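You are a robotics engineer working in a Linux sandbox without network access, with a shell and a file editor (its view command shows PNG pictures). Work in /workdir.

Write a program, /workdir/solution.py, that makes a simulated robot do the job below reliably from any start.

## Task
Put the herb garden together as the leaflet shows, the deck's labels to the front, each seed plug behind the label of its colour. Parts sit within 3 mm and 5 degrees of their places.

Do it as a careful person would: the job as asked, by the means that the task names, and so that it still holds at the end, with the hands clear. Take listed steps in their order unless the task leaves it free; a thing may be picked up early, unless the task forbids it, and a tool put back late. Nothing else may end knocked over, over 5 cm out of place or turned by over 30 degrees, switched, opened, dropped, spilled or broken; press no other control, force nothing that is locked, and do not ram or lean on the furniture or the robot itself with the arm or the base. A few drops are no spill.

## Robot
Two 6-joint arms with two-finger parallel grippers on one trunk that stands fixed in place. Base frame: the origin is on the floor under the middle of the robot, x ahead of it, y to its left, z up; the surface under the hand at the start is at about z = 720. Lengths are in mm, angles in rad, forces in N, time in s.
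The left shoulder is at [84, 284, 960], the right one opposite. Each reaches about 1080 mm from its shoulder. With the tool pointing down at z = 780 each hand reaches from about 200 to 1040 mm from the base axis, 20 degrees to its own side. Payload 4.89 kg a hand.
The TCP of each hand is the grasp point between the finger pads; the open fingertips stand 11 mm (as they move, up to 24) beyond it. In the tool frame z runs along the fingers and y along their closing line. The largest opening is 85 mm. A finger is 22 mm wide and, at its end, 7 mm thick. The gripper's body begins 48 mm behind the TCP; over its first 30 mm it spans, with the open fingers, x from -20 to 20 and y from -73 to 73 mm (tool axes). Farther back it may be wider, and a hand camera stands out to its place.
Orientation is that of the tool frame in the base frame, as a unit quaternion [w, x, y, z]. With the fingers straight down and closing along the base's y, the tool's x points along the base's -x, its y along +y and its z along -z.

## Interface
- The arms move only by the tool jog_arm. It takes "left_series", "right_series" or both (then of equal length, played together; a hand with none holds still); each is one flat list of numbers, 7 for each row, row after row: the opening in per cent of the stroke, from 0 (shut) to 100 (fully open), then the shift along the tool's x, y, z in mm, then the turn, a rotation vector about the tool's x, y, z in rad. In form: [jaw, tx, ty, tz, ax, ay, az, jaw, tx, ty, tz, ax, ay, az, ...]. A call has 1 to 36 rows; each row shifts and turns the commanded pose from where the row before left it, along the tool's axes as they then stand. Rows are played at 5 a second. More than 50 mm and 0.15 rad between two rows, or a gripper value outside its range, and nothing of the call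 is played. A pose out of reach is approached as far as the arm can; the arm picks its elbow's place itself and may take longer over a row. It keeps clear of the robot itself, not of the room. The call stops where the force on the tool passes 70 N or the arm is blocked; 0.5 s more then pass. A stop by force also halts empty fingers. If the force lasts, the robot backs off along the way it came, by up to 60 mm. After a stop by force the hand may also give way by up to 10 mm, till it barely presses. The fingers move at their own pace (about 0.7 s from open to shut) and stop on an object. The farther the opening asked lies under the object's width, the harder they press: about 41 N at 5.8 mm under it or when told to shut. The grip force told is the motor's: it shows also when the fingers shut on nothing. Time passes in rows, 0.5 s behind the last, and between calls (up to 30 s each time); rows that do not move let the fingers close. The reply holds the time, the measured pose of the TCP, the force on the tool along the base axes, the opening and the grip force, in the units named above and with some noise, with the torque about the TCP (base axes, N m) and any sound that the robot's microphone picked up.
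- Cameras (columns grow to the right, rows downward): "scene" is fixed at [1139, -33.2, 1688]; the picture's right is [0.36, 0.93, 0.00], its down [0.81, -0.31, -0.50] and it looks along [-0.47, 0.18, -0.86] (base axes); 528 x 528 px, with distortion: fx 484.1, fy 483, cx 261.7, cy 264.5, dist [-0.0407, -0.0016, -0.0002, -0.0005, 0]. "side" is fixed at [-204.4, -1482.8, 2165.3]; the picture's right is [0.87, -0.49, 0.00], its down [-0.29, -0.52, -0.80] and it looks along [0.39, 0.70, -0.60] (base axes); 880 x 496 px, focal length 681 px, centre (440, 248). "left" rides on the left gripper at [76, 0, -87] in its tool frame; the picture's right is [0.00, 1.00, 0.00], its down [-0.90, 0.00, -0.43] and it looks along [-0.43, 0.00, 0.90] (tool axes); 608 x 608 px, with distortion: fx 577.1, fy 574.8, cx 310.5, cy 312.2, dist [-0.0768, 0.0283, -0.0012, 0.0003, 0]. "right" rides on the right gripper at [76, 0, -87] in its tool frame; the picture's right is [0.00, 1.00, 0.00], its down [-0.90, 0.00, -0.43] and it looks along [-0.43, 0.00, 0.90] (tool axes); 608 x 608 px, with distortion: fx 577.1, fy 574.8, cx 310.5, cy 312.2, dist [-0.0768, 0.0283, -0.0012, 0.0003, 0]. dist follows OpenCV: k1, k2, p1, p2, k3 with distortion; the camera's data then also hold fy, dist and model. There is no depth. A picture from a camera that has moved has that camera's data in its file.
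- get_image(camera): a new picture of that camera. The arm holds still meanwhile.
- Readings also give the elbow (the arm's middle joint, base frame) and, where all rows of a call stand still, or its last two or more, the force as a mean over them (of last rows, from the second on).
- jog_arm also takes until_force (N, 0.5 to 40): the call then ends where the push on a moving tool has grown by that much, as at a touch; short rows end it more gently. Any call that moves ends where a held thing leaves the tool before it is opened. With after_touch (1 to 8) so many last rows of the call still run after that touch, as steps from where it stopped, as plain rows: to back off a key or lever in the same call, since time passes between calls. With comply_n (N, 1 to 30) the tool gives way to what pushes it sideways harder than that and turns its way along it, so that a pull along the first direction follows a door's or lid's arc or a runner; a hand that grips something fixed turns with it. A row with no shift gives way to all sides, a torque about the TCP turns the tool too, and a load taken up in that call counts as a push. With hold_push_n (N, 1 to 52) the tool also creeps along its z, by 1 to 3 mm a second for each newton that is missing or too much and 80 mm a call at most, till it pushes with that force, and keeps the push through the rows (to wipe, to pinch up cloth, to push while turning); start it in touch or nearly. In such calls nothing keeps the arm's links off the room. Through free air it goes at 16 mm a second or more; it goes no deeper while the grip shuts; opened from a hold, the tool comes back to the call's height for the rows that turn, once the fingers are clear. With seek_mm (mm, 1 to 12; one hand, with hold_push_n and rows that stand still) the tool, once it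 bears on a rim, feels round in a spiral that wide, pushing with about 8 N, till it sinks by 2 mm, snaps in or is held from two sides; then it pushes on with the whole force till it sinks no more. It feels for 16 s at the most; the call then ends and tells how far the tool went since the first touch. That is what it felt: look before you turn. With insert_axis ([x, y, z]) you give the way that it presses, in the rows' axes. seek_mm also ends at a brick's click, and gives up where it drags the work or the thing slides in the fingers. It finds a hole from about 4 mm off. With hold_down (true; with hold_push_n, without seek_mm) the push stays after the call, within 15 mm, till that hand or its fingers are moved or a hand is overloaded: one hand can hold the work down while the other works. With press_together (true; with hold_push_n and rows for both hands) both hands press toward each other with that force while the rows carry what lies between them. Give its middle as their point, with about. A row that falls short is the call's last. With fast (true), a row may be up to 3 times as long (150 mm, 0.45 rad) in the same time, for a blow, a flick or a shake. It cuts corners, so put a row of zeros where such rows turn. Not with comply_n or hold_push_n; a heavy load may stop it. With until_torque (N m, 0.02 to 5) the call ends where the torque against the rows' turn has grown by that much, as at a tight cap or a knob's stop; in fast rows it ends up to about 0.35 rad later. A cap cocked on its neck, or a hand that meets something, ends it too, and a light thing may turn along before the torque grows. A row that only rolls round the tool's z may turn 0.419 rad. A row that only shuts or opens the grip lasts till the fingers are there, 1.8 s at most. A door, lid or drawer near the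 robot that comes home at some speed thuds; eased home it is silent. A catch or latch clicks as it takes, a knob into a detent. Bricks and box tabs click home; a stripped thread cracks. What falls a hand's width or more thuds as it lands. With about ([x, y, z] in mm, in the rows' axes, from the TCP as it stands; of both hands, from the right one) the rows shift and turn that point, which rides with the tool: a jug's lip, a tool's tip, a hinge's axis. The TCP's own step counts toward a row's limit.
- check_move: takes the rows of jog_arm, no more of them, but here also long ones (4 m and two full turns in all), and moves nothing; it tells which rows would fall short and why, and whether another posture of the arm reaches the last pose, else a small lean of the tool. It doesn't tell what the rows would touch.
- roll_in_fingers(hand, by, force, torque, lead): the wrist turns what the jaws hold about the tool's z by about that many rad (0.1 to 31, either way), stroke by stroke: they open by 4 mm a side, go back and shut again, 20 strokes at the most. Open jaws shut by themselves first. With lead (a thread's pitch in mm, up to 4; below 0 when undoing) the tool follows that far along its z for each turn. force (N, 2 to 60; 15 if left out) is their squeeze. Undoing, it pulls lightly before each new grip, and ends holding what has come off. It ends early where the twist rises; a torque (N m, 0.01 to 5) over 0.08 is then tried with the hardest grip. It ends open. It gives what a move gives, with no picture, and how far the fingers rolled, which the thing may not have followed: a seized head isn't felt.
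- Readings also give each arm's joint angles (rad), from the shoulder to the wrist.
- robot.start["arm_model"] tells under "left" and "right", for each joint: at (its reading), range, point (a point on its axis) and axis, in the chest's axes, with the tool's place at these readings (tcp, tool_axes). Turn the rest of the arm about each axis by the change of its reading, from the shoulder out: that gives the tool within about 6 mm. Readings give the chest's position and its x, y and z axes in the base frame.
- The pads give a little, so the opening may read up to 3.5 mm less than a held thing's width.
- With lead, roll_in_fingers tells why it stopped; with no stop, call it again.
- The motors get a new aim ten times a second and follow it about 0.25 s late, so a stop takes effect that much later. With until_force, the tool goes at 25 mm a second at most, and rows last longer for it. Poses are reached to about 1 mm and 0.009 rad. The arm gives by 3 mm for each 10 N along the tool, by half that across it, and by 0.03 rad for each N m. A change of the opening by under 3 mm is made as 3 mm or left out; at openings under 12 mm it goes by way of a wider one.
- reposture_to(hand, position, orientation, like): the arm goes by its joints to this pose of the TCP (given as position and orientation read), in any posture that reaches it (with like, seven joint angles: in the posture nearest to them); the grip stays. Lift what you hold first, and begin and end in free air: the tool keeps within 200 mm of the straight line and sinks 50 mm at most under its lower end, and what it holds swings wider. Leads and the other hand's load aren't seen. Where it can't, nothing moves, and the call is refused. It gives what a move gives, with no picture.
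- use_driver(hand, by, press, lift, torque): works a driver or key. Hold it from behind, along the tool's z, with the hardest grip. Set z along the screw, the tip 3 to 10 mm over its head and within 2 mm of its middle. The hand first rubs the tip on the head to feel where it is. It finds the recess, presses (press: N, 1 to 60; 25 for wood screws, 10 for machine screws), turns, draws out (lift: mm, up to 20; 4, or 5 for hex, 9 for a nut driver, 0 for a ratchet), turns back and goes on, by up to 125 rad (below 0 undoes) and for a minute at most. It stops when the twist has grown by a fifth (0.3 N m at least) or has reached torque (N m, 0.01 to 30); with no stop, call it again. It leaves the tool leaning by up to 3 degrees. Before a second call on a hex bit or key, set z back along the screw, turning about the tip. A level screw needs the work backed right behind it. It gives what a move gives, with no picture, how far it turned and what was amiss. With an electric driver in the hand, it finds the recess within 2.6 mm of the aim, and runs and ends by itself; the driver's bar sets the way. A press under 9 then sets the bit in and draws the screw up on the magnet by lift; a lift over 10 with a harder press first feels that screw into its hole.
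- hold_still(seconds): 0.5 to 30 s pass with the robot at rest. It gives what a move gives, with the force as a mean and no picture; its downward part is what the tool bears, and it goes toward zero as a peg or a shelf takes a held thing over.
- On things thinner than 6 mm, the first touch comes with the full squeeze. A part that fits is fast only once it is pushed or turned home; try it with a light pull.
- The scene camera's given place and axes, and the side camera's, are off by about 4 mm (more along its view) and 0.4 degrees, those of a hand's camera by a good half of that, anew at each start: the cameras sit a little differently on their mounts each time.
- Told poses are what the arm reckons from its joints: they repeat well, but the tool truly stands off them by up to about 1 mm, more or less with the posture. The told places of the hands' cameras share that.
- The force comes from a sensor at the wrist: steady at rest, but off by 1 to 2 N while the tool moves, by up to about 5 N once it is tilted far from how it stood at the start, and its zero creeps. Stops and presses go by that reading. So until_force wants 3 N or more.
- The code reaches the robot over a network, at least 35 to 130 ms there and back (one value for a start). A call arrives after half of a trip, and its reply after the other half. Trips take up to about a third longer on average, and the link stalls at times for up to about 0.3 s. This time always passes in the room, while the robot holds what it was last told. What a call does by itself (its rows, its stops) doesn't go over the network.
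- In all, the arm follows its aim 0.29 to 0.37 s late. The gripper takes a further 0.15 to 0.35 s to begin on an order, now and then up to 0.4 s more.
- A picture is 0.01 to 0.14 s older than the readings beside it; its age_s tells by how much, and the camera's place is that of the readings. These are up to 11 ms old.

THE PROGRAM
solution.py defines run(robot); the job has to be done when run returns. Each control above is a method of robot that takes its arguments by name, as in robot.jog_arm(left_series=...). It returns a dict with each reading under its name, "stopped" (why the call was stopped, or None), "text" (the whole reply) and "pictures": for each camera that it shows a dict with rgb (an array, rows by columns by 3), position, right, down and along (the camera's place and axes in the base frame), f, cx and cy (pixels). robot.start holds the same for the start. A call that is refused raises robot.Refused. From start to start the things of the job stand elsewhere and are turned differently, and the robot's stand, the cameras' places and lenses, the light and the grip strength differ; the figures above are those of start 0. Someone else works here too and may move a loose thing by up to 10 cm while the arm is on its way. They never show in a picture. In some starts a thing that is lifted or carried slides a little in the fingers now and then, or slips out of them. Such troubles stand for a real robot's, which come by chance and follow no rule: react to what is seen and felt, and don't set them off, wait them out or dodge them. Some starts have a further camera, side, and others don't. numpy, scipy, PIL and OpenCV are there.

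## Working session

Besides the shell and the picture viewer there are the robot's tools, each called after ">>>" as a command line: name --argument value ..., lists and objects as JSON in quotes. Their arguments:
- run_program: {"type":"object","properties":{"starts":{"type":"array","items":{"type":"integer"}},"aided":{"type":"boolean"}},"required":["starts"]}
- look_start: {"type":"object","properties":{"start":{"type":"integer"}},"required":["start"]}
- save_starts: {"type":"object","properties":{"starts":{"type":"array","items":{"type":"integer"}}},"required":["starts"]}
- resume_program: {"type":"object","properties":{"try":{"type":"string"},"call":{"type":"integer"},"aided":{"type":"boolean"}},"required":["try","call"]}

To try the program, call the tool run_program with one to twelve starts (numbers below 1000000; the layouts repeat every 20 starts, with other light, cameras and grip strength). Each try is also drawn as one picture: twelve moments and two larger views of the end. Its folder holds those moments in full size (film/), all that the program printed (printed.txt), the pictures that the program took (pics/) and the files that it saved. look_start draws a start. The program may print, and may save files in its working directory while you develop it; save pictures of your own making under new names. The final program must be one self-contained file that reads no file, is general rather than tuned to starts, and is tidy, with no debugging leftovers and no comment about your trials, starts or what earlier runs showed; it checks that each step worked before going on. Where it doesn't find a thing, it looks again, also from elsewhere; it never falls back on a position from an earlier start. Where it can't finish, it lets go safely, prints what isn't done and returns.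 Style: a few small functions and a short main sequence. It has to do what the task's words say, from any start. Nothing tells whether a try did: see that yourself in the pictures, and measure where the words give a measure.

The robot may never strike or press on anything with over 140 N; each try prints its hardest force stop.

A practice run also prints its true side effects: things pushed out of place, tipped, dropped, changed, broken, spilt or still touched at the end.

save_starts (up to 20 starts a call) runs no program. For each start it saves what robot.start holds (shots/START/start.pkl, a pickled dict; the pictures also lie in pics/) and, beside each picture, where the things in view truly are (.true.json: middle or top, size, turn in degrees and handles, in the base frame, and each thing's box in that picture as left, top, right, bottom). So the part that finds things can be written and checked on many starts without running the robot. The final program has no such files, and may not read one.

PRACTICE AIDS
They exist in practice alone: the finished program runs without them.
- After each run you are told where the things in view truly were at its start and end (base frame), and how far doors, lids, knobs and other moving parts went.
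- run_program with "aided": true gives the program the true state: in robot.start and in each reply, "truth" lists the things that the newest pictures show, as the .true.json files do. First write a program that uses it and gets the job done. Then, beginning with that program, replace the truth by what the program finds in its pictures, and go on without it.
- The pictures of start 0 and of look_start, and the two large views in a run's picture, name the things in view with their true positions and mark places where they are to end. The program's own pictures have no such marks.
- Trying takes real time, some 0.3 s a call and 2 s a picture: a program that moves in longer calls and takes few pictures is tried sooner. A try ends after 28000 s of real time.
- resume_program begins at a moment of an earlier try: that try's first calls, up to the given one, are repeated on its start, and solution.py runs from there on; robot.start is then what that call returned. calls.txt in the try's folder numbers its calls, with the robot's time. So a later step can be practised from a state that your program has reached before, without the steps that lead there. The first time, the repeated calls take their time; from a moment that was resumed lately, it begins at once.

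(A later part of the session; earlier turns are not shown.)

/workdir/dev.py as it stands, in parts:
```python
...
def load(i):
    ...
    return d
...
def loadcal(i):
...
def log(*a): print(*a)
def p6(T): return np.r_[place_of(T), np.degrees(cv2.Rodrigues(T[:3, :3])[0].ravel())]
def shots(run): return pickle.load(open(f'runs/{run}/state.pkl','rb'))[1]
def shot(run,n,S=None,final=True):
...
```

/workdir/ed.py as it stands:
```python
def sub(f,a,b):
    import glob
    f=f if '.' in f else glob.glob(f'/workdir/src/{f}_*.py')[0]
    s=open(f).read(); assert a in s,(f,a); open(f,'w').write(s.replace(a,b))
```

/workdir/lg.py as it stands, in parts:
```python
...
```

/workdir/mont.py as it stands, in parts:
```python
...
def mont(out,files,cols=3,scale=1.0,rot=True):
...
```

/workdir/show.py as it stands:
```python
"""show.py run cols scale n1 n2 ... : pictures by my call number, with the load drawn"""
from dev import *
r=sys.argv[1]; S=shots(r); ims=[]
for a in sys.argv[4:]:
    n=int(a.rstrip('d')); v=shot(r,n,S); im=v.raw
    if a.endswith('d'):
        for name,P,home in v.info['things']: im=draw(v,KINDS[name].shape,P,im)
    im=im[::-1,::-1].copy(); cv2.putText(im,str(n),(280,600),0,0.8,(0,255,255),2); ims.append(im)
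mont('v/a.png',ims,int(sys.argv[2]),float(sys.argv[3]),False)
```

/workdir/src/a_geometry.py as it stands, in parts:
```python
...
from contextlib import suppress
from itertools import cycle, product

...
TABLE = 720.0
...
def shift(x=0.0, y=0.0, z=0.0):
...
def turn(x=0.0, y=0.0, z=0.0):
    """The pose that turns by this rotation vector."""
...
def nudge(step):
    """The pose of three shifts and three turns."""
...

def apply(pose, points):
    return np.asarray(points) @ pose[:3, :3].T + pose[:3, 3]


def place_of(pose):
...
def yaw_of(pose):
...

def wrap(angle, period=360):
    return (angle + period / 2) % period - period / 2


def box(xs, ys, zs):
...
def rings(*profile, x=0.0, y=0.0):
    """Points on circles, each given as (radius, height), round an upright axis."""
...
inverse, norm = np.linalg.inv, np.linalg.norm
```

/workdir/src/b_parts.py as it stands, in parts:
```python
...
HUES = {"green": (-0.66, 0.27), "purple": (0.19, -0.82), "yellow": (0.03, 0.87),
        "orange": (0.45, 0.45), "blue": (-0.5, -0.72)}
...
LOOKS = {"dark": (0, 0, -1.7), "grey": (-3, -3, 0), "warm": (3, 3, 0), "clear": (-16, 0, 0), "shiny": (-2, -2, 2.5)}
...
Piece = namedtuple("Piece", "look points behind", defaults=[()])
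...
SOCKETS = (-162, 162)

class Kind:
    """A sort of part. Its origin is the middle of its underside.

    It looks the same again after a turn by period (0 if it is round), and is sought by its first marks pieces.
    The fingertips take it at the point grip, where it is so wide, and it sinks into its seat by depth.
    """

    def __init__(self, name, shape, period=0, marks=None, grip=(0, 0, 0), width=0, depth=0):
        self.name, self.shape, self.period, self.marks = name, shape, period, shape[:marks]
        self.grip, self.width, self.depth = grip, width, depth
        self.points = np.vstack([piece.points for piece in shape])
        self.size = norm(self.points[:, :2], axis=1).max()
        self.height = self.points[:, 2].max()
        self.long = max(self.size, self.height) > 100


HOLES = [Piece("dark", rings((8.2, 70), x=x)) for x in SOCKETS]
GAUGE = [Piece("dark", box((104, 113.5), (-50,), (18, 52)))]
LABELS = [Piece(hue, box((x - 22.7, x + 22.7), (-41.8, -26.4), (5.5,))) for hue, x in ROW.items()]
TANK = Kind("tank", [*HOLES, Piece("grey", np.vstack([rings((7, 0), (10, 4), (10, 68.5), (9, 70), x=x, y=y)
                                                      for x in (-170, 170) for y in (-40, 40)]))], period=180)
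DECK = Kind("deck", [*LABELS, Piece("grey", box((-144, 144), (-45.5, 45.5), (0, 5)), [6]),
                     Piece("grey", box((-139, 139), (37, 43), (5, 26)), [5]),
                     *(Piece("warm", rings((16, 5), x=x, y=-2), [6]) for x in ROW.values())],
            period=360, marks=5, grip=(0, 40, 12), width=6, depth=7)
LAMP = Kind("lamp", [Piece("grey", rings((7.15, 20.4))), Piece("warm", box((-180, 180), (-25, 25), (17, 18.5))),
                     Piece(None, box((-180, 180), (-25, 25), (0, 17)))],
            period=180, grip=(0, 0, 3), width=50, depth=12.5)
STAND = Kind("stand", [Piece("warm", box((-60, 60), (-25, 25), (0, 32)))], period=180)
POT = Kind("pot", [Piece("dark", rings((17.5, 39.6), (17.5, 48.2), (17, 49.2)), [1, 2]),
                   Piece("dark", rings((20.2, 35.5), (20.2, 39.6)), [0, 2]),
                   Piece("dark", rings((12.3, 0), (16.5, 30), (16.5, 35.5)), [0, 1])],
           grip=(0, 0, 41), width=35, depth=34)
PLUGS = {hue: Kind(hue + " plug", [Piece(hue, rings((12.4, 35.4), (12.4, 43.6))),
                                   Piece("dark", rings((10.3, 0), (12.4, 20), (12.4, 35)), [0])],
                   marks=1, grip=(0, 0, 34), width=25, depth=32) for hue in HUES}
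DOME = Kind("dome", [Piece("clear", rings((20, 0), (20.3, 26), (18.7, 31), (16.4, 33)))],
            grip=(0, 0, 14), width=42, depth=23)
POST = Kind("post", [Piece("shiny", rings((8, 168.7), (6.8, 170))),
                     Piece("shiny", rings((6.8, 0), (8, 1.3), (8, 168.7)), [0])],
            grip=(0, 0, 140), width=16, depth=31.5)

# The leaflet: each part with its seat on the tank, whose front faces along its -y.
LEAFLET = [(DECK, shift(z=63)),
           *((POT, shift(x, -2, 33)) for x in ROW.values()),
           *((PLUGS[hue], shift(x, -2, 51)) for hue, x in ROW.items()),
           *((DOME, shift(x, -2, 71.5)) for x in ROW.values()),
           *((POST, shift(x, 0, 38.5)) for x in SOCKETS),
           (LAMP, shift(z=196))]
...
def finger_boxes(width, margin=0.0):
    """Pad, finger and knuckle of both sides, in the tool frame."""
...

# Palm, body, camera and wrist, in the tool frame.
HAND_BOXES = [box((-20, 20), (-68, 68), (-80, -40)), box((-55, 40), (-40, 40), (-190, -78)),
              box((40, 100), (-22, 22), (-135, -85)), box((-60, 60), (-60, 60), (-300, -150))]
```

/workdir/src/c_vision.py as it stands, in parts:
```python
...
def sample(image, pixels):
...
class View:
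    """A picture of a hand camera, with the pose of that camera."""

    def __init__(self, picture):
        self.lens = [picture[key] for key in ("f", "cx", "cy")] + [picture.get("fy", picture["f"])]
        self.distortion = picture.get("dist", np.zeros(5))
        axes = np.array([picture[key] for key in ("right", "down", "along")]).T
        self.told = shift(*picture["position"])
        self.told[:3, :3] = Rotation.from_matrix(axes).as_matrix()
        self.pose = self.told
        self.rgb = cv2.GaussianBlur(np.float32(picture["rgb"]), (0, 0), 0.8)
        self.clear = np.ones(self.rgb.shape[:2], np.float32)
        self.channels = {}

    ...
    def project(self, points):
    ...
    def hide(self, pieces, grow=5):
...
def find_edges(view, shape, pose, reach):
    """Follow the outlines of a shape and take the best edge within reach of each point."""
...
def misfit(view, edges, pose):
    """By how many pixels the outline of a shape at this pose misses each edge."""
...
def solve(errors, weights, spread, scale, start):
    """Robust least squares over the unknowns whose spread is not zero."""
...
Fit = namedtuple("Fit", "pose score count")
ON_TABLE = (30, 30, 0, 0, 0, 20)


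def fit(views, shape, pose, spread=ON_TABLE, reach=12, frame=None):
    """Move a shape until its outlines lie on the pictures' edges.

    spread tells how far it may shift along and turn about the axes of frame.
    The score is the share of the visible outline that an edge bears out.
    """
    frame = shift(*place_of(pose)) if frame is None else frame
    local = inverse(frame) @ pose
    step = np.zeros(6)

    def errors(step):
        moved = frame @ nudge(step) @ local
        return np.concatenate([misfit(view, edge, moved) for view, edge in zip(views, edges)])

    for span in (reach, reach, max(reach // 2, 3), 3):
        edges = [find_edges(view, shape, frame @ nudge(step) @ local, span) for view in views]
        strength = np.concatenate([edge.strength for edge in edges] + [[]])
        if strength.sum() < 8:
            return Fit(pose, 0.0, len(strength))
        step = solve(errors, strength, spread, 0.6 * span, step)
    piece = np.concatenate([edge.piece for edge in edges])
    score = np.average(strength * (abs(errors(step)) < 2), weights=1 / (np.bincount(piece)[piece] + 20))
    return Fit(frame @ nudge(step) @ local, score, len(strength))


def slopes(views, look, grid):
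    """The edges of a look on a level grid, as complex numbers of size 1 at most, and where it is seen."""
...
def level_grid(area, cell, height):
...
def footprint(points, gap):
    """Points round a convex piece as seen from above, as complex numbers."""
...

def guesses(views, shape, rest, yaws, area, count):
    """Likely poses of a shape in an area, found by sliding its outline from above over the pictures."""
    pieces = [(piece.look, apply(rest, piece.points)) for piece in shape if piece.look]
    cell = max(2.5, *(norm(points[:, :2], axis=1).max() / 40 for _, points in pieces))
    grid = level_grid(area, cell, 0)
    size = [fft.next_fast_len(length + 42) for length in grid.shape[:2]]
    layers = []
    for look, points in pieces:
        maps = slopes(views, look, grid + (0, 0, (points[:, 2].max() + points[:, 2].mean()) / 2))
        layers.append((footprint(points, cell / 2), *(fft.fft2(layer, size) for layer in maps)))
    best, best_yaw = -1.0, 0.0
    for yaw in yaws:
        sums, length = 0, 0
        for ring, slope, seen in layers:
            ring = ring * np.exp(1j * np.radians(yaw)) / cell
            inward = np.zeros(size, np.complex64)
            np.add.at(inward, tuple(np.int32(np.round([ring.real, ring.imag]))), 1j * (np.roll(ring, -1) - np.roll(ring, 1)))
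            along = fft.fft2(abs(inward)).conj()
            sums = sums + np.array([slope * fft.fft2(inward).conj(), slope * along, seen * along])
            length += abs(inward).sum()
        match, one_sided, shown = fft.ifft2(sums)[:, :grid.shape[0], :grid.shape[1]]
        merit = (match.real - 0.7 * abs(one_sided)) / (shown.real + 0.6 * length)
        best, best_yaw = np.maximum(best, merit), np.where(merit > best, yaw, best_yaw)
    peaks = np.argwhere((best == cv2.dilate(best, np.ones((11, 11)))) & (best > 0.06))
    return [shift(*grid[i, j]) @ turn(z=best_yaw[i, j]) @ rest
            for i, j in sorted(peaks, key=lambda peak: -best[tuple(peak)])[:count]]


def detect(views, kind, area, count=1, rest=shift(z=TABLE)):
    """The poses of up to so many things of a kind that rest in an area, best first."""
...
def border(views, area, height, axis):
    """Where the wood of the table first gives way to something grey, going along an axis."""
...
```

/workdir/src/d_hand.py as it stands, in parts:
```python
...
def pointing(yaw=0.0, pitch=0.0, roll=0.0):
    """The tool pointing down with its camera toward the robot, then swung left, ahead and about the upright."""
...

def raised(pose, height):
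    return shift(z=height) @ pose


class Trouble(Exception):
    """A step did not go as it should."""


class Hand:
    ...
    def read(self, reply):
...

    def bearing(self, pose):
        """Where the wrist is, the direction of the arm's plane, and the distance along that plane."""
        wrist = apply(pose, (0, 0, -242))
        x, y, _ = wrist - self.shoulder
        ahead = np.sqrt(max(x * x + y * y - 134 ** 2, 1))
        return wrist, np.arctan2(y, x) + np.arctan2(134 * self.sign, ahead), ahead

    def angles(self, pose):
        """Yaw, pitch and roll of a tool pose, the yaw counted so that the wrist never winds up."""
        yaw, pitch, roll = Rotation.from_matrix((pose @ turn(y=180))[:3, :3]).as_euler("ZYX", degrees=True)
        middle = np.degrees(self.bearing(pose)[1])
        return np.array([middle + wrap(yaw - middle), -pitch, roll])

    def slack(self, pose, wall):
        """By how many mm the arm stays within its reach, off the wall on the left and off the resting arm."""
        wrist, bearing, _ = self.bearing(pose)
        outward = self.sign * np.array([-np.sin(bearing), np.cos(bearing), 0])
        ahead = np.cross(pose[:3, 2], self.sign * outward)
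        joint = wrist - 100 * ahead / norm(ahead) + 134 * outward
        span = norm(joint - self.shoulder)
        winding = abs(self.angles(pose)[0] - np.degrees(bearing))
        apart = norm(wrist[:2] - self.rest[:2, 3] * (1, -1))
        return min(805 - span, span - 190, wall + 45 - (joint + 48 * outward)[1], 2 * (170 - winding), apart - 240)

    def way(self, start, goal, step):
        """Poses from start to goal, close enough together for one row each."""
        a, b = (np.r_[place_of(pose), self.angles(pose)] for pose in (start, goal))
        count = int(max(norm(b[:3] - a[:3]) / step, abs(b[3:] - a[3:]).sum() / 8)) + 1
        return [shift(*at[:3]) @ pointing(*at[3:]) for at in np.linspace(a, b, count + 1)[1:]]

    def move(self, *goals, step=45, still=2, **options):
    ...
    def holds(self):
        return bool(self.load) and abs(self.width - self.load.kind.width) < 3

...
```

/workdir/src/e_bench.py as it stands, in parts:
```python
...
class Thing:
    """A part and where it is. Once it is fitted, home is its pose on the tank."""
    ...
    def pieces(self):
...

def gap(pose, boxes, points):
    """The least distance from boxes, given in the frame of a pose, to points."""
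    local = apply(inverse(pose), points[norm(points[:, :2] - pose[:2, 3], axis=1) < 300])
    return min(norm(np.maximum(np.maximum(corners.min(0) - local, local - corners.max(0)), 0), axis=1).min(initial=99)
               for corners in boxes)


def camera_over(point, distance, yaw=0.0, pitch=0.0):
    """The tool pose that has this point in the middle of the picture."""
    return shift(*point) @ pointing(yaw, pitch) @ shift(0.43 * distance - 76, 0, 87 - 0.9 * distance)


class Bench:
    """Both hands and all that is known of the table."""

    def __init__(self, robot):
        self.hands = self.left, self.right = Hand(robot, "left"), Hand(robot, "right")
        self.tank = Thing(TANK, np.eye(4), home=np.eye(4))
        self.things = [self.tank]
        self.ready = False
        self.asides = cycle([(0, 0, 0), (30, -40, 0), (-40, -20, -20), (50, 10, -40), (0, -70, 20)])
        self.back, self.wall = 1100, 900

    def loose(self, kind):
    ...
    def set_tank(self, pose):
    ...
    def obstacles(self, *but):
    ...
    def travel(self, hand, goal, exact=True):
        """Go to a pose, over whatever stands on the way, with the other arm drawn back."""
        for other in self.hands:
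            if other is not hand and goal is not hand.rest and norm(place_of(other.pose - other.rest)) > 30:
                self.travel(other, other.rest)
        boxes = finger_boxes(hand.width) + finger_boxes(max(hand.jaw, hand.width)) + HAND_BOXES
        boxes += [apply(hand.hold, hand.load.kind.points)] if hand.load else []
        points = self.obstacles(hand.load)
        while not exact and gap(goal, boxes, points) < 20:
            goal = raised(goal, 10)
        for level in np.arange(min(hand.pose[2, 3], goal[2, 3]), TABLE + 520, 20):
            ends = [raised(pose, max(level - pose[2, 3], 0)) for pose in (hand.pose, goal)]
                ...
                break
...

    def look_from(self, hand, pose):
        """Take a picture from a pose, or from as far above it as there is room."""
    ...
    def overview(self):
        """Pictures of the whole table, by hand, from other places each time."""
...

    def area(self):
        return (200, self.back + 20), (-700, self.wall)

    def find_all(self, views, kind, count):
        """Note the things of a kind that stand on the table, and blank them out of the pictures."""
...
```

```bash
cd /workdir && python3 lg.py 017_start5 0 45 | cut -c1-150; python3 lg.py 017_start5 338 366 | cut -c1-150; python3 - <<'E'
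from dev import *
S=shots('017_start5'); print(list(S)[:22])
N=pickle.load(open('runs/017_start5/state.pkl','rb'))[0]
for n in (43,362): print([(a,p6(b)) for a,b,c in N[n]['things'] if a in('stand','tank','lamp','deck')])
E
python3 show.py 017_start5 2 0.8 11 13 15 17
```

```text
0 begin
18 detect tank [0.8 0.2 0.1]
28 calibrate left [1.9 -0.3 1.3 0.1 -0.2 0 0 0 0 0 0 0.2] 1.0
39 calibrate right [0.3 1.7 -0.4 0 -0.1 0.1 -3.4 0.1 0 0 0 0] 0.98
43 front 0.8
43 detect deck [1 0.1 0.1]
43 detect lamp [0.8 0.4 0.3]
43 detect stand [0.5 0.5 0.5]
43 posts [(0, 0), (np.float64(0.3), 34)]
43 detect pot [0.9 0.8 0.8 0.7 0.6 0.3 0.3]
43 detect green plug [1]
43 detect purple plug [1]
43 detect yellow plug [1]
43 detect orange plug [0.9 0.3 0.2]
43 detect blue plug [1 0.3 0.1]
43 detect dome [1 1 0.9 0.7 0.6 0.4 0.4]
43 borders 763.97 654
43 SNAP survey
43 PICK deck left [576.6 481 720] -0.16 [4.7 0 0]
338 insert True [-0.1 0.4 -0.4] 41.9
341 aim [0.5 0.2 0 0 0 0] 1.0 324 T [-0.8 3.1 0] yaw -0.5
341 after [-0.9 -0.5 0] 0.51 T [-1.6 2.1 0]
341 SNAP dome
341 PICK post right [750.2 -574.7 724.5] -3.83 [0 15 0]
343 see post [5.2 1.5 0] 0.19 
343 TROUBLE the post is no longer where it was
362 detect tank [0.8 0.3 0.3]
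362 detect lamp [0.9 0.4 0.3]
362 detect stand [0.9 0.5 0.4]
362 posts [(np.float64(0.6), 76), (np.float64(0.7), 79)]
362 borders 763.97 654
362 SNAP survey
362 PICK post left [684.6 314.1 724.5] -0.08 [0 0 0]
364 see post [0.6 -0.8 0] 0.75 
[3, 5, 7, 9, 12, 14, 16, 18, 20, 22, 24, 26, 28, 31, 33, 35, 37, 39, 41, 43, 46, 50]
[('tank', array([574.05,  86.98, 720.  ,   0.  ,   0.  , -87.44])), ('deck', array([576.63, 480.98, 720.  ,   0.  ,   0.  ,   4.7 ])), ('lamp', array([470.16, 102.18, 720.  ,   0.  ,   0.  ,  90.5 ])), ('stand', array([ 750.89, -604.14,  720.  ,    0.  ,    0.  ,   89.91]))]
[('tank', array([574.55,  90.69, 720.  ,   0.  ,   0.  , -87.43])), ('deck', array([574.55,  90.69, 783.  ,   0.  ,   0.  , -87.43])), ('lamp', array([470.26, 102.07, 720.  ,   0.  ,   0.  ,  90.57])), ('stand', array([699.45, 339.67, 720.  ,   0.  ,   0.  ,  62.3 ]))]Traceback (most recent call last):
  File "/workdir/show.py", line 5, in <module>
    n=int(a.rstrip('d')); v=shot(r,n,S); im=v.raw
                            ~~~~^^^^^^^
  File "/workdir/dev.py", line 58, in shot
    S=S or shots(run); s=S[n]; f=sorted(glob.glob(f'runs/{run}/pics/*.png'),key=lambda f:int(f.split('/')[-1].split('_')[0]))[list(S).index(n)-len(S)][:-4]
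                         ~^^^
KeyError: 11
```

```bash
cd /workdir && python3 show.py 017_start5 4 0.6 3 5 7 9 12 14 16 18
```

```text
(no output)
```

View /workdir/v/a.png

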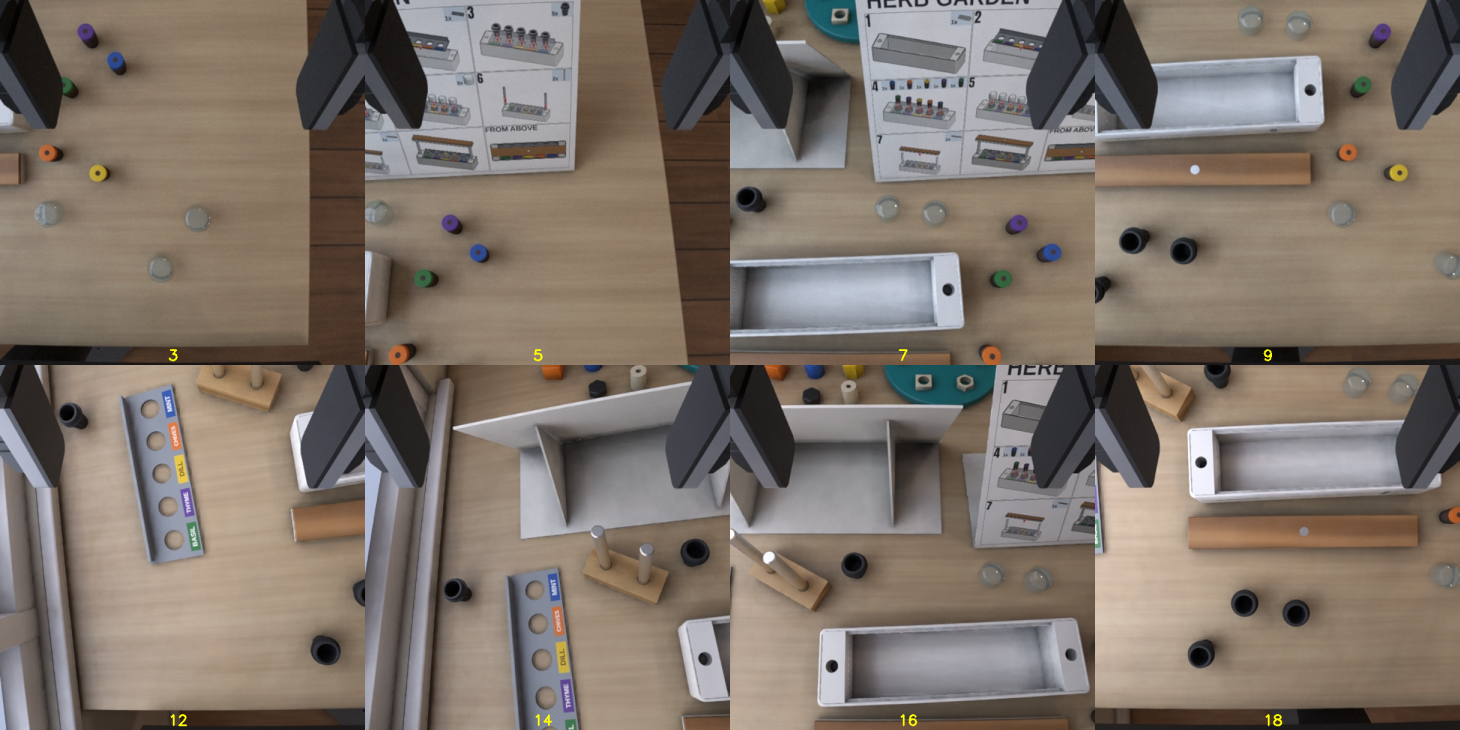

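```bash
cd /workdir
cat > t18.py <<'E'
from dev import *
B=[(884,750),(835,711),(706,567),(891,570),(883,615),(781,669),(815,615),(785,666),(832,567),(931,567)]
import dev
def lg(_,n,s,*a):
    if n=='dome': print(','.join('%d'%(100*x) for x in s[4:6]),end=' ')
dev.log=lg
for i in range(10):
    d=loadcal(i); vs=[l['view'] for l in d['log'] if l['tag']=='survey']
    print('edge',border(vs,((300,650),(-900,-300)),TABLE,1),border(vs,((50,400),(-450,-250)),TABLE,0),'min y',min(round(t['centre'][1]) for t in d['truth']),end=' ')
    for k,m in ((TANK,1),(DECK,1),(LAMP,1),(STAND,1),(POT,5),*((p,1) for p in PLUGS.values())):
        for P in detect(vs,k,((200,B[i][0]+20),(-700,B[i][1] if k.size<100 else 900)),m):
            for v in vs: v.hide(Thing(k,P).pieces()+([apply(P@shift(x,0,4.5),POST.points) for x in (-30,30)] if k is STAND else []),3)
    for g in (8,11,16):
        LOOKS['clear']=(-g,0,0)
        for v in vs: v.channels.pop('clear',0)
        for pts in (rings((19, 0), (19.9, 25), (18.9, 30), (17.3, 33)),DOME.points):
            detect(vs,Kind('dome',[Piece('clear',pts)]),((200,B[i][0]+20),(-700,B[i][1])),5)
        print('|',end=' ')
    print()
E
python3 t18.py
```

```text
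edge -441 400 min y -249 90,36 71,35 | 90,38 72,36 | 90,44 72,45 | 
edge -492 233 min y -344 92,29 69,30 | 94,32 71,33 | 94,37 71,28 | 
edge -300 400 min y -561 100,37 71,37 | 100,36 73,37 | 100,35 73,34 | 
edge -300 281 min y -490 89,45 79,49 | 90,58 79,54 | 90,47 79,53 | 
edge -588 278 min y -394 96,39 90,44 | 96,43 91,46 | 96,51 91,59 | 
edge -543 179 min y -358 53,32 57,31 | 54,42 57,33 | 54,45 57,49 | 
edge -588 400 min y -435 87,44 60,40 | 88,50 60,49 | 88,54 60,51 | 
edge -543 182 min y -444 94,49 71,39 | 94,61 71,57 | 94,60 71,59 | 
edge -300 233 min y -405 94,34 69,34 | 95,31 69,37 | 95,49 69,40 | 
edge -300 332 min y -417 98,60 72,58 | 98,61 72,60 | 98,46 72,42 | 
```

```bash
cd /workdir && python3 - <<'E'
from ed import sub
sub('c','''    (x0, x1), (y0, y1) = area
    x, y = np.meshgrid(np.arange(x0, x1, cell), np.arange(y0, y1, cell), indexing="ij")
''','''    x, y = np.meshgrid(*(np.arange(a, b, np.copysign(cell, b - a)) for a, b in area), indexing="ij")
''')
sub('c','''def border(views, area, height, axis):
    """Where the wood of the table first gives way to something grey, going along an axis."""
    slope, seen = slopes(views, "grey", level_grid(area, 3, height))
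    share = (slope.real, slope.imag)[axis].sum(1 - axis) / (seen.sum(1 - axis) + 20)
    steps = np.flatnonzero((share[:-1] > 0.25) & (share[:-1] > share[1:]))
    return area[axis][0] + 3 * steps[0] if len(steps) else area[axis][1]''','''def border(views, look, area, height, axis):
    """Where the wood of the table first gives way to a look, going through an area along an axis."""
    slope, seen = slopes(views, look, level_grid(area, 3, height))
    share = (slope.real, slope.imag)[axis].sum(1 - axis) / (seen.sum(1 - axis) + 20)
    steps = np.r_[(share[:-1] > 0.25) & (share[:-1] > share[1:]), True]
    return np.linspace(*area[axis], len(steps))[steps.argmax()]''')
E
cat > t19.py <<'E'
from dev import *
def rep(vs): print([(look,round(border(vs,look,((350,650),(-300,-750)),TABLE,1)),round(border(vs,look,((400,150),(-420,300)),TABLE,0))) for look in ('warm','dark')])
for i in range(10):
    d=loadcal(i); vs=[l['view'] for l in d['log'] if l['tag']=='survey']; print(i,min(round(t['centre'][0]) for t in d['truth']),end=' '); rep(vs)
for r in sorted(glob.glob('runs/01[67]*')):
    r=r[5:]; S=shots(r); print(r,end=' '); rep([shot(r,n,S) for n in list(S)[:8]])
E
python3 t19.py
```

```text
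0 431 [('warm', -442, 150), ('dark', -442, 280)]
1 370 [('warm', -493, 150), ('dark', -493, 234)]
2 326 [('warm', -750, 337), ('dark', -750, 352)]
3 469 [('warm', -750, 286), ('dark', -750, 283)]
4 394 [('warm', -590, 150), ('dark', -590, 283)]
5 284 [('warm', -545, 183), ('dark', -545, 183)]
6 388 [('warm', -590, 150), ('dark', -590, 231)]
7 386 [('warm', -545, 183), ('dark', -545, 183)]
8 346 [('warm', -750, 234), ('dark', -750, 231)]
9 470 [('warm', -750, 150), ('dark', -750, 331)]
016_start0 [('warm', -442, 150), ('dark', -442, 283)]
016_start12 [('warm', -490, 180), ('dark', -490, 201)]
016_start3 [('warm', -750, 286), ('dark', -750, 283)]
016_start6 [('warm', -590, 150), ('dark', -590, 231)]
017_start1 [('warm', -493, 237), ('dark', -493, 234)]
017_start12 [('warm', -490, 180), ('dark', -490, 204)]
017_start2 [('warm', -750, 337), ('dark', -750, 352)]
017_start4 [('warm', -590, 150), ('dark', -590, 283)]
017_start5 [('warm', -545, 186), ('dark', -545, 183)]
017_start7 [('warm', -545, 183), ('dark', -545, 183)]
017_start8 [('warm', -750, 234), ('dark', -750, 234)]
017_start9 [('warm', -750, 150), ('dark', -750, 331)]
```

```bash
cd /workdir && cp -r src src_v1 && python3 - <<'E'
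from ed import sub
# ---- geometry
sub('a','''def apply(pose, points):''','''def raised(pose, height):
    return shift(z=height) @ pose


def apply(pose, points):''')
sub('d','''def raised(pose, height):
    return shift(z=height) @ pose


''','')
sub('a','''def wrap(angle''','''def upright(pose):
    return pose[2, 2] > 0.9


def lying(pose):
    return abs(pose[2, 2]) < 0.5


def wrap(angle''')
sub('a','from itertools','from copy import copy\nfrom itertools')
# ---- parts
s=open('src/b_parts.py').read()
a=s.index('class Kind'); b=s.index('HOLES =')
s=s[:a]+'''class Kind:
    """A sort of part. Its origin is the middle of its underside.

    It looks the same again after a turn by period (0 if it is round), and from near by it is known by its marks.
    The fingertips take it at the point grip, where it is so wide, and it sinks into its seat by depth.
    If it falls, it may come to rest tilted by one of the angles in falls.
    """

    def __init__(self, name, shape, period=0, marks=None, grip=(0, 0, 0), width=0, depth=0, falls=()):
        self.name, self.shape, self.period, self.marks = name, shape, period, marks or shape
        self.grip, self.width, self.depth = grip, width, depth
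        self.points = np.vstack([piece.points for piece in shape])
        self.size = norm(self.points[:, :2], axis=1).max()
        self.height = self.points[:, 2].max()
        self.long = max(self.size, self.height) > 100
        self.rests = [self.on_table(turn(y=tilt)) for tilt in (0, *falls)]

    def middle(self, pose):
        return apply(pose, (0, 0, self.height / 2))

    def on_table(self, pose):
        """The pose, turned like this one, in which it touches the table with its middle over x = y = 0."""
        return shift(*-self.middle(pose)[:2], TABLE - apply(pose, self.points)[:, 2].min()) @ pose

    def play(self, pose):
        """How it can shift and turn while it rests in this way."""
        return 30, 30, 0, 0, 0, 20 * bool(self.period or lying(pose))


'''+s[b:]
s=s.replace('period=360, marks=5,','period=360, marks=LABELS,')
s=s.replace('grip=(0, 0, 41), width=35, depth=34)','grip=(0, 0, 41), width=35, depth=34, falls=(77.5, 180))')
a=s.index('PLUGS ='); b=s.index('# The leaflet')
s=s[:a]+'''CAPS = [Piece(hue, rings((12.4, 35.4), (12.4, 43.6))) for hue in HUES]
SOIL = Piece("dark", rings((10.3, 0), (12.4, 20), (12.4, 35)), [0])
PLUGS = {cap.look: Kind(cap.look + " plug", [cap._replace(behind=[1]), SOIL], marks=[cap],
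                        grip=(0, 0, 34), width=25, depth=32, falls=(90, 180)) for cap in CAPS}
DOME = Kind("dome", [Piece("clear", rings((19, 0), (19.9, 25), (18.9, 30), (17.3, 33)))],
            marks=[Piece("clear", rings((20, 0), (20.3, 26), (18.7, 31), (16.4, 33)))],
            grip=(0, 0, 14), width=42, depth=23, falls=(90, 180))
POST = Kind("post", [Piece("shiny", rings((8, 168.7), (6.8, 170))),
                     Piece("shiny", rings((6.8, 0), (8, 1.3), (8, 168.7)), [0])],
            grip=(0, 0, 140), width=16, depth=31.5, falls=(90,))

'''.replace('cap._replace(behind=[1])','cap')+s[b:]
s+='''# The wrist's first joint and the end of the forearm, in the frame of that joint.
ARM_BOXES = [box((-42, 42), (-180, 50), (-42, 42)), box((-150, 0), (-42, 42), (-42, 42))]
'''
open('src/b_parts.py','w').write(s)
# ---- vision
sub('c','''    """A picture of a hand camera, with the pose of that camera."""''','''    """A picture of a hand camera, with the pose of that camera, which may put things off by slop pixels."""''')
sub('c','        self.pose = self.told\n','        self.pose, self.slop = self.told, 2\n')
sub('c','ON_TABLE = (30, 30, 0, 0, 0, 20)\n','')
sub('c','spread=ON_TABLE, reach=12,','spread, reach,')
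sub('c','''    step = np.zeros(6)
''','''    step, slop = np.zeros(6), views[0].slop
''')
sub('c','max(reach // 2, 3), 3):','max(reach // 2, slop + 1), slop + 1):')
sub('c','(abs(errors(step)) < 2), w','(abs(errors(step)) < slop), w')
s=open('src/c_vision.py').read()
a=s.index('def guesses'); b=s.index('def border')
s=s[:a]+'''def guesses(views, kind, rest, area, count):
    """Likely poses of things that rest in an area, found by sliding their outline from above over the pictures."""
    shape = kind.marks if upright(rest) else kind.shape
    pieces = [(piece.look, apply(rest, piece.points)) for piece in shape if piece.look]
    radius = max(norm(points[:, :2], axis=1).max() for _, points in pieces)
    cell = max(2.5, radius / 40)
    grid = level_grid(area, cell, 0)
    size = [fft.next_fast_len(length + 42) for length in grid.shape[:2]]
    layers = []
    for look, points in pieces:
        maps = slopes(views, look, grid + (0, 0, (points[:, 2].max() + points[:, 2].mean()) / 2))
        layers.append((footprint(points, cell / 2), *(fft.fft2(layer, size) for layer in maps)))
    best, best_yaw = -1.0, 0.0
    for yaw in np.arange(0, 360 if lying(rest) else kind.period or 1, min(800 / radius, 30)):
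        sums, length = 0, 0
        for ring, slope, seen in layers:
            ring = ring * np.exp(1j * np.radians(yaw)) / cell
            inward, cells = np.zeros(size, np.complex64), tuple(np.int32(np.round([ring.real, ring.imag])))
            np.add.at(inward, cells, 1j * (np.roll(ring, -1) - np.roll(ring, 1)))
            along = fft.fft2(abs(inward)).conj()
            sums = sums + np.array([slope * fft.fft2(inward).conj(), slope * along, seen * along])
            length += abs(inward).sum()
        match, one_sided, shown = fft.ifft2(sums)[:, :grid.shape[0], :grid.shape[1]]
        merit = (match.real - 0.7 * abs(one_sided)) / (shown.real + 0.6 * length)
        best, best_yaw = np.maximum(best, merit), np.where(merit > best, yaw, best_yaw)
    peaks = np.argwhere((best == cv2.dilate(best, np.ones((11, 11)))) & (best > 0.06))
    return [shift(*grid[i, j]) @ turn(z=best_yaw[i, j]) @ rest
            for i, j in sorted(peaks, key=lambda peak: -best[tuple(peak)])[:count]]


def detect(views, kind, area, count=1):
    """The poses of up to so many things of a kind in an area. Where too few stand, fallen ones are sought."""
    fits = []
    for rest in kind.rests:
        fits += [fit(views, kind.shape, guess, kind.play(rest), 12)
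                 for guess in guesses(views, kind, rest, area, 2 * count + 5)]
        best = []
        for found in sorted(fits, key=lambda found: -found.score):
            apart = all(norm(kind.middle(found.pose) - kind.middle(other.pose)) > 24 for other in best)
            if found.score > 0.55 and found.count > 15 + 1.1 * kind.size and apart:
                best.append(found)
        if sum(found.score > 0.75 for found in best) >= count:
            break
    log("detect", kind.name, np.array([f.score for f in best])[:count + 2], np.array([f.pose[2, 2] for f in best])[:count + 2])
    return [found.pose for found in best[:count]]


'''+s[b:]
open('src/c_vision.py','w').write(s)
# ---- hand
s=open('src/d_hand.py').read()
a=s.index('    def bearing'); b=s.index('    def way')
s=s[:a]+'''    def bearing(self, pose):
        """The direction of the upright plane in which the arm lies at a tool pose."""
        x, y, _ = apply(pose, WRIST) - self.shoulder
        return np.degrees(np.arctan2(y, x) + self.sign * np.arcsin(134 / max(np.hypot(x, y), 134)))

    def joint(self, pose):
        """The frame of the wrist's first joint at a tool pose: x along the arm's plane, y outward."""
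        frame = turn(z=self.bearing(pose)) * (1, self.sign, 1, 1)
        outward = frame[:3, 1]
        ahead = np.cross(pose[:3, 2], self.sign * outward)
        return shift(*apply(pose, WRIST) - 100 * ahead / norm(ahead) + 134 * outward) @ frame

    def angles(self, pose):
        """Yaw, pitch and roll of a tool pose, the yaw counted so that the wrist never winds up."""
        yaw, pitch, roll = Rotation.from_matrix((pose @ turn(y=180))[:3, :3]).as_euler("ZYX", degrees=True)
        return np.array([self.bearing(pose) + wrap(yaw - self.bearing(pose)), -pitch, roll])

    def slack(self, pose, wall):
        """By how many mm the arm stays within its reach, off the wall on the left and off the resting arm."""
        joint = self.joint(pose)
        span = norm(place_of(joint) - self.shoulder)
        winding = abs(self.angles(pose)[0] - self.bearing(pose))
        apart = norm(apply(pose, WRIST)[:2] - self.rest[:2, 3] * (1, -1))
        return min(805 - span, span - 190, wall + 45 - apply(joint, (0, 48, 0))[1], 2 * (170 - winding), apart - 240)

    def room(self, pose, boxes, points):
        """How far these boxes on the tool, the hand and the wrist stay from points."""
        return min(gap(pose, boxes + HAND_BOXES, points), gap(self.joint(pose), ARM_BOXES, points))

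'''+s[b:]
s=s.replace("abs(self.width - self.load.kind.width) < 3","abs(self.width - self.load.kind.width) < (3 if upright(self.source) else 8)")
s=s.replace('''class Trouble''','''def camera_over(point, distance, yaw=0.0, pitch=0.0):
    """The tool pose that has this point in the middle of the picture."""
    return shift(*point) @ pointing(yaw, pitch) @ shift(0.43 * distance - 76, 0, 87 - 0.9 * distance)


def gap(pose, boxes, points):
    """The least distance from boxes, given in the frame of a pose, to points."""
    local = apply(inverse(pose), points[norm(points[:, :2] - pose[:2, 3], axis=1) < 320])
    return min(norm(np.maximum(np.maximum(corners.min(0) - local, local - corners.max(0)), 0), axis=1).min(initial=99)
               for corners in boxes)


class Trouble''')
open('src/d_hand.py','w').write(s)
sub('b','# Palm, body, camera and wrist, in the tool frame.\n','# The middle of the wrist, and palm, body, camera and wrist, in the tool frame.\nWRIST = (0, 0, -242)\n')
# ---- bench
s=open('src/e_bench.py').read()
a=s.index('def gap'); b=s.index('class Bench'); s=s[:a]+s[b:]
s=s.replace(" + finger_boxes(max(hand.jaw, hand.width)) + HAND_BOXES"," + finger_boxes(max(hand.jaw, hand.width))").replace("gap(goal, boxes","hand.room(goal, boxes").replace("gap(pose, boxes","hand.room(pose, boxes")
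s=s.replace("self.back, self.wall = 1100, 900","self.front, self.back, self.edge, self.wall = 200, 1100, -750, 900")
a=s.index('    def area')
s=s[:a]+'''    def find_all(self, views, kind, count, area):
        """Note the things of a kind that are on the table, and blank them out of the pictures."""
        return self.note(views, kind, detect(views, kind, area, count) if count else [])

    def note(self, views, kind, poses):
        found = [Thing(kind, pose) for pose in poses]
        for view, thing in product(views, found):
            view.hide(thing.pieces(), 3)
        self.things += found
        return found

    def find_tank(self, views):
        poses = detect(views, TANK, ((200, 1100), (-700, 900)))
        if not poses:
            raise Trouble("the tank is not to be seen")
        self.set_tank(poses[0] @ turn(z=180 * (poses[0][:3, 0] @ self.tank.pose[:3, 0] < 0)))

    def take_stock(self, views, kinds, slop):
        """Find the tank, the table's borders and one loose thing for each of these kinds."""
        views = [copy(view) for view in views]
        for view in views:
            view.slop = slop
        self.find_tank(views)
        self.things = [thing for thing in self.things if thing.home is not None]
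        for view, thing in product(views, self.things):
            view.hide(thing.pieces(), 3)
        x, y, _ = place_of(self.tank.pose)
        self.back = border(views, "grey", ((x + 100, 1100), (y - 300, y + 300)), TABLE, 0)
        for kind in (DECK, LAMP):
            self.find_all(views, kind, kinds.count(kind), ((150, self.back + 20), (-750, 900)))
        self.wall = border(views, "grey", ((330, x + 50), (450, 900)), TABLE + 37, 1)
        self.edge = border(views, "warm", ((350, 650), (-300, -750)), TABLE, 1)
        self.front = border(views, "dark", ((400, 150), (-420, 300)), TABLE, 0)
        area = (self.front, self.back + 20), (self.edge, self.wall)
        for stand in self.find_all(views, STAND, 1, area):
            fits = [fit(views, POST.shape, stand.pose @ shift(x, 0, 4.5), (3, 3, 0, 0, 0, 0), 6) for x in (-30, 30)]
            log("posts", np.array([(post.score, post.count) for post in fits]).ravel())
            self.note(views, POST, [found.pose for found in fits if found.score > 0.4])
        for kind in (POT, *PLUGS.values(), POST, DOME):
            self.find_all(views, kind, max(kinds.count(kind) - len(self.loose(kind)), 0), area)
        log("borders", self.back, self.wall, self.front, self.edge)

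    def calibrate(self, hand, views):
        """Find how the camera truly sits on a hand, from the tank's post holes seen from many sides."""
        rounds = [[camera_over(apply(self.tank.pose, (x, 0, 70)), distance, yaw)
                   for yaw, distance in ((-60, 280), (-60, 160), (0, 160), (60, 160), (60, 280))] for x in SOCKETS]
        points, fingers = self.obstacles(), finger_boxes(85)
        stations = max(rounds, key=lambda poses: sum(min(hand.slack(pose, self.wall), 40) * 3
                                                     + min(hand.room(pose, fingers, points), 40) for pose in poses))
        views = views + [self.look_from(hand, pose) for pose in stations if hand.slack(pose, self.wall) > 0]
        edges = [find_edges(view, HOLES, fit([view], HOLES, self.tank.pose, (10, 10, 3, 0, 0, 2), 24).pose, 3)
                 for view in views]
        strength = np.concatenate([edge.strength for edge in edges])

        def errors(unknown):
            for view in views:
                view.pose = view.told @ nudge(unknown[:6])
            return np.concatenate([misfit(view, edge, self.tank.pose @ nudge(unknown[6:]))
                                   for view, edge in zip(views, edges)])

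        unknown = np.zeros(12)
        for scale in (20, 3, 1):
            unknown = solve(errors, strength, (3, 3, 3, 0.5, 0.5, 0.5, 9, 9, 0, 0, 0, 5), scale, unknown)
        log("calibrate", hand.side, unknown, np.mean(strength * (abs(errors(unknown)) < 2)), len(views))
        if np.mean(strength * (abs(errors(unknown)) < 2)) < 0.6:
            raise Trouble("the tank is not where it was seen")
        hand.mount = nudge(unknown[:6])
        self.tank.pose = self.tank.pose @ nudge(unknown[6:])

    def find_front(self):
        """The tank's front is the side with the gauge."""
        pose = self.tank.pose @ turn(z=180 * (yaw_of(self.tank.pose) > 0))
        gauge = apply(pose, GAUGE[0].points.mean(0))
        views = [self.look_from(self.right, camera_over(gauge, 280, 0, pitch)) for pitch in (0, 20)]
        score = max(fit([view], GAUGE, pose, (2, 2, 0, 0, 0, 0), 6).score for view in views)
        log("front", score)
        self.set_tank(pose @ turn(z=180 * (score < 0.4)))

    def survey(self, kinds):
        """Look the table over for these kinds. The first time, also true up the cameras and find the tank's front."""
        views = self.overview()
        if not self.ready:
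            self.take_stock(views[self.left] + views[self.right], [DECK, LAMP], slop=5)
            for hand in self.hands:
                self.calibrate(hand, views[hand])
            self.find_front()
            self.ready = True
        self.take_stock(views[self.left] + views[self.right], kinds, slop=3)
'''
open('src/e_bench.py','w').write(s)
E
cat > t20.py <<'E'
# offline take_stock on recorded surveys
from dev import *
import dev
class R: pass
def lg(tag,*a):
    if tag=='detect': print(a[0][:3],','.join('%d%s'%(100*x,'' if u>.9 else 'L' if u>-.5 else 'I') for x,u in list(zip(a[1],a[2]))[4 if len(a[1])>4 else 0:][:2]),end=' ')
    elif tag=='posts': print('posts',a[0][::2],end=' ')
    else: print(np.int32(a),end=' ')
dev.log=lg
kinds=[k for k,_ in LEAFLET]
for r in sorted(sum((glob.glob('runs/'+p+'*') for p in sys.argv[2:]),[])):
    r=r[5:]; S=shots(r); ro=R(); ro.start=pickle.load(open('shots/0/start.pkl','rb')); b=Bench(ro)
    vs=[shot(r,n,S,final=sys.argv[1]!='5') for n in list(S)[:8]]; t=time.time(); print(r[9:],end=' ')
    try: b.take_stock(vs,kinds if sys.argv[1]!='5' else [DECK,LAMP],int(sys.argv[1]))
    except Trouble as e: print(e)
    print('%.0fs'%(time.time()-t))
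E
python3 t20.py 5 016 017 > o1.txt 2>&1 & python3 t20.py 3 016 017 > o2.txt 2>&1; wait; cat o1.txt o2.txt
```

```text
0 tan 99 dec 98 lam 99 sta 91 posts [0.98 0.99] [ 883  748  279 -441] 8s
12 tan 76,61 dec 99 lam 56 sta 93 posts [0.89 0.97] [ 786  700  198 -490] 8s
3 tan 98 dec 99 lam 99,67 sta 90 posts [0.91 0.97] [ 888  564  282 -750] 10s
6 tan 99 dec 98 lam 99 sta 89 posts [0.8  0.68] [ 815  607  231 -592] 16s
1 tan 99 dec 97 lam 99 sta 92,59 posts [0.95 0.96] [ 835  700  234 -493] 14s
12 tan 76,61 dec 99 lam 56 sta 92 posts [0.86 0.96] [ 786  700  198 -490] 7s
2 tan 93 dec 100 lam 99,63 sta 90 posts [0.91 0.87] [ 711  561  351 -750] 6s
4 tan 95 dec 99 lam 99 sta 93 posts [0.78 0.91] [ 883  607  282 -589] 6s
5 tan 98 dec 98 lam 99 sta 91 posts [0.99 0.98] [ 764  658  183 -541] 6s
7 tan 85 dec 91 lam 90 sta 94 posts [0.98 0.94] [ 783  655  183 -544] 5s
8 tan 61 dec 99 lam 84,63 sta 77 posts [0.92 1.  ] [ 832  561  234 -750] 5s
9 tan 99 dec 98 lam 99,59 sta 92 posts [0.78 0.76] [ 930  561  330 -750] 5s
0 tan 99 dec 98 lam 99 sta 91 posts [0.96 0.98] pot 93 gre 100 pur 98 yel 99 ora 99 blu 100 dom 98 [ 882  748  282 -441] 13s
12 tan 97 dec 99 lam 96 sta 92 posts [0.73 0.94] pot 99 gre 92 pur 99 yel 100 ora 100 blu 98 dom 96 [ 784  703  201 -490] 14s
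3 tan 98 dec 99 lam 97,66 sta 87 posts [0.86 0.94] pot 98 gre 97 pur 100 yel 99 ora 100 blu 100 dom 96,75 [ 889  561  282 -750] 16s
6 tan 99 dec 98 lam 99 sta 90 posts [0.8 0.7] pot 100 gre 100 pur 100 yel 100 ora 100 blu 100 dom 100,58 [ 816  607  231 -589] 14s
1 tan 99 dec 97 lam 99 sta 93,58 posts [0.89 0.89] pot 87 gre 100 pur 100 yel 100 ora 99 blu 100 dom 97 [ 836  700  234 -493] 11s
12 tan 99 dec 99 lam 99 sta 91 posts [0.7  0.85] pot 98 gre 97 pur 100 yel 100 ora 100 blu 100 dom 97 [ 784  700  204 -490] 9s
2 tan 92 dec 99 lam 84,63 sta 88 posts [0.8  0.86] pot 91 gre 86 pur 100 yel 100 ora 100 blu 100 dom 100,100 [ 706  561  351 -750] 9s
4 tan 99 dec 99 lam 99 sta 93 posts [0.71 0.9 ] pot 89 gre 99 pur 100 yel 100 ora 99 blu 98 dom 98,57 [ 885  607  282 -589] 9s
5 tan 85 dec 98 lam 92 sta  pot 73 gre 100 pur 100 yel 100 ora 94 blu 100 pos 76,67L dom 80 [ 765  655  183 -544] 13s
7 tan 92 dec 92 lam 100 sta 92 posts [0.93 0.91] pot 82 gre 100 pur 98 yel 100 ora 100 blu 100 dom 99,70 [ 786  655  183 -544] 8s
8 tan  the tank is not to be seen
1s
9 tan 93 dec 98 lam 85,59 sta 92 posts [0.76 0.77] pot 87 gre 83 pur 93 yel 73 ora 83 blu 88 dom 88 [ 930  561  330 -750] 9s
```

```bash
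cd /workdir && cat > t21.py <<'E'
from dev import *
import dev
class R: pass
dev.log=lambda *a:None
kinds=[k for k,_ in LEAFLET]+[DOME]
ims=[]
for r in ('017_start2','016_start3','017_start7','017_start5'):
    S=shots(r); ro=R(); ro.start=pickle.load(open('shots/0/start.pkl','rb')); b=Bench(ro)
    vs=[shot(r,n,S) for n in list(S)[:8]]; b.take_stock(vs,kinds,3)
    print(r,[np.r_[place_of(t.pose)[:2],t.pose[2,2]].round() for t in b.loose(DOME)])
    g=level_grid(((1000,150),(750,-750)),2,TABLE); tot=0;w=0
    for v in vs:
        p=np.float32(v.project(g)); m=sample(v.clear,p)[...,None]; tot=tot+m*cv2.remap(v.raw,p[...,0],p[...,1],1); w=w+m
    im=np.uint8(tot/np.maximum(w,1e-3))
    for t in b.loose(DOME): cv2.circle(im,(int((750-t.pose[1,3])/2),int((1000-t.pose[0,3])/2)),16,(0,0,255),1)
    ims.append(im)
    if '5' in r[-1]:
        vs=[copy(v) for v in vs]
        for v in vs:
            v.slop=3
            for t in b.things[:3]: v.hide(t.pieces(),3)
        for P in guesses(vs,STAND,STAND.rests[0],((b.front,b.back+20),(b.edge,b.wall)),7):
            f=fit(vs,STAND.shape,P,STAND.play(P),12); print(p6(P),p6(f.pose),f.score)
mont('v/a.png',ims,2,1,False)
E
python3 t21.py
```

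```text
017_start2 [array([ 424., -381.,    1.]), array([ 612., -343.,    1.]), array([ 617., -445.,    1.]), array([ 458., -560.,    1.])]
016_start3 [array([ 615., -430.,    1.]), array([ 497., -319.,    1.]), array([ 773., -331.,    1.]), array([ 469., -487.,    1.]), array([ 696., -408.,    1.]), array([285., 528.,   1.])]
017_start7 [array([ 402., -358.,    1.]), array([ 437., -446.,    1.]), array([ 701., -233.,    1.]), array([ 621., -276.,    1.]), array([ 386., -242.,    1.]), array([213., 601.,   0.])]
017_start5 [array([ 394., -361.,    1.]), array([ 317., -304.,    1.]), array([ 400., -129.,    1.]), array([700., -64.,   1.]), array([710.,  13.,   1.])]
[688.13 322.87 720.     0.     0.    61.54] [690.01 321.63 720.     0.     0.    62.67] 0.4925182597765786
[743.13 -57.13 720.     0.     0.   110.77] [752.9  -59.16 720.     0.     0.   119.88] 0.1646854584115731
[710.63 302.87 720.     0.     0.     0.  ] [714.86 294.   720.     0.     0.   -24.96] 0.41411048792319055
[768.13 240.37 720.     0.     0.   110.77] [770.91 237.22 720.     0.     0.   114.25] 0.09577604839346086
[655.63 262.87 720.     0.     0.    61.54] [657.44 254.06 720.     0.     0.    65.49] 0.2744706267402285
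[728.13 335.37 720.     0.     0.   160.  ] [736.66 335.22 720.     0.     0.   158.95] 0.2543370615650009
[378.13 155.37 720.     0.     0.   172.31] [377.39 151.61 720.     0.     0.   169.25] 0.11173110308609609
```

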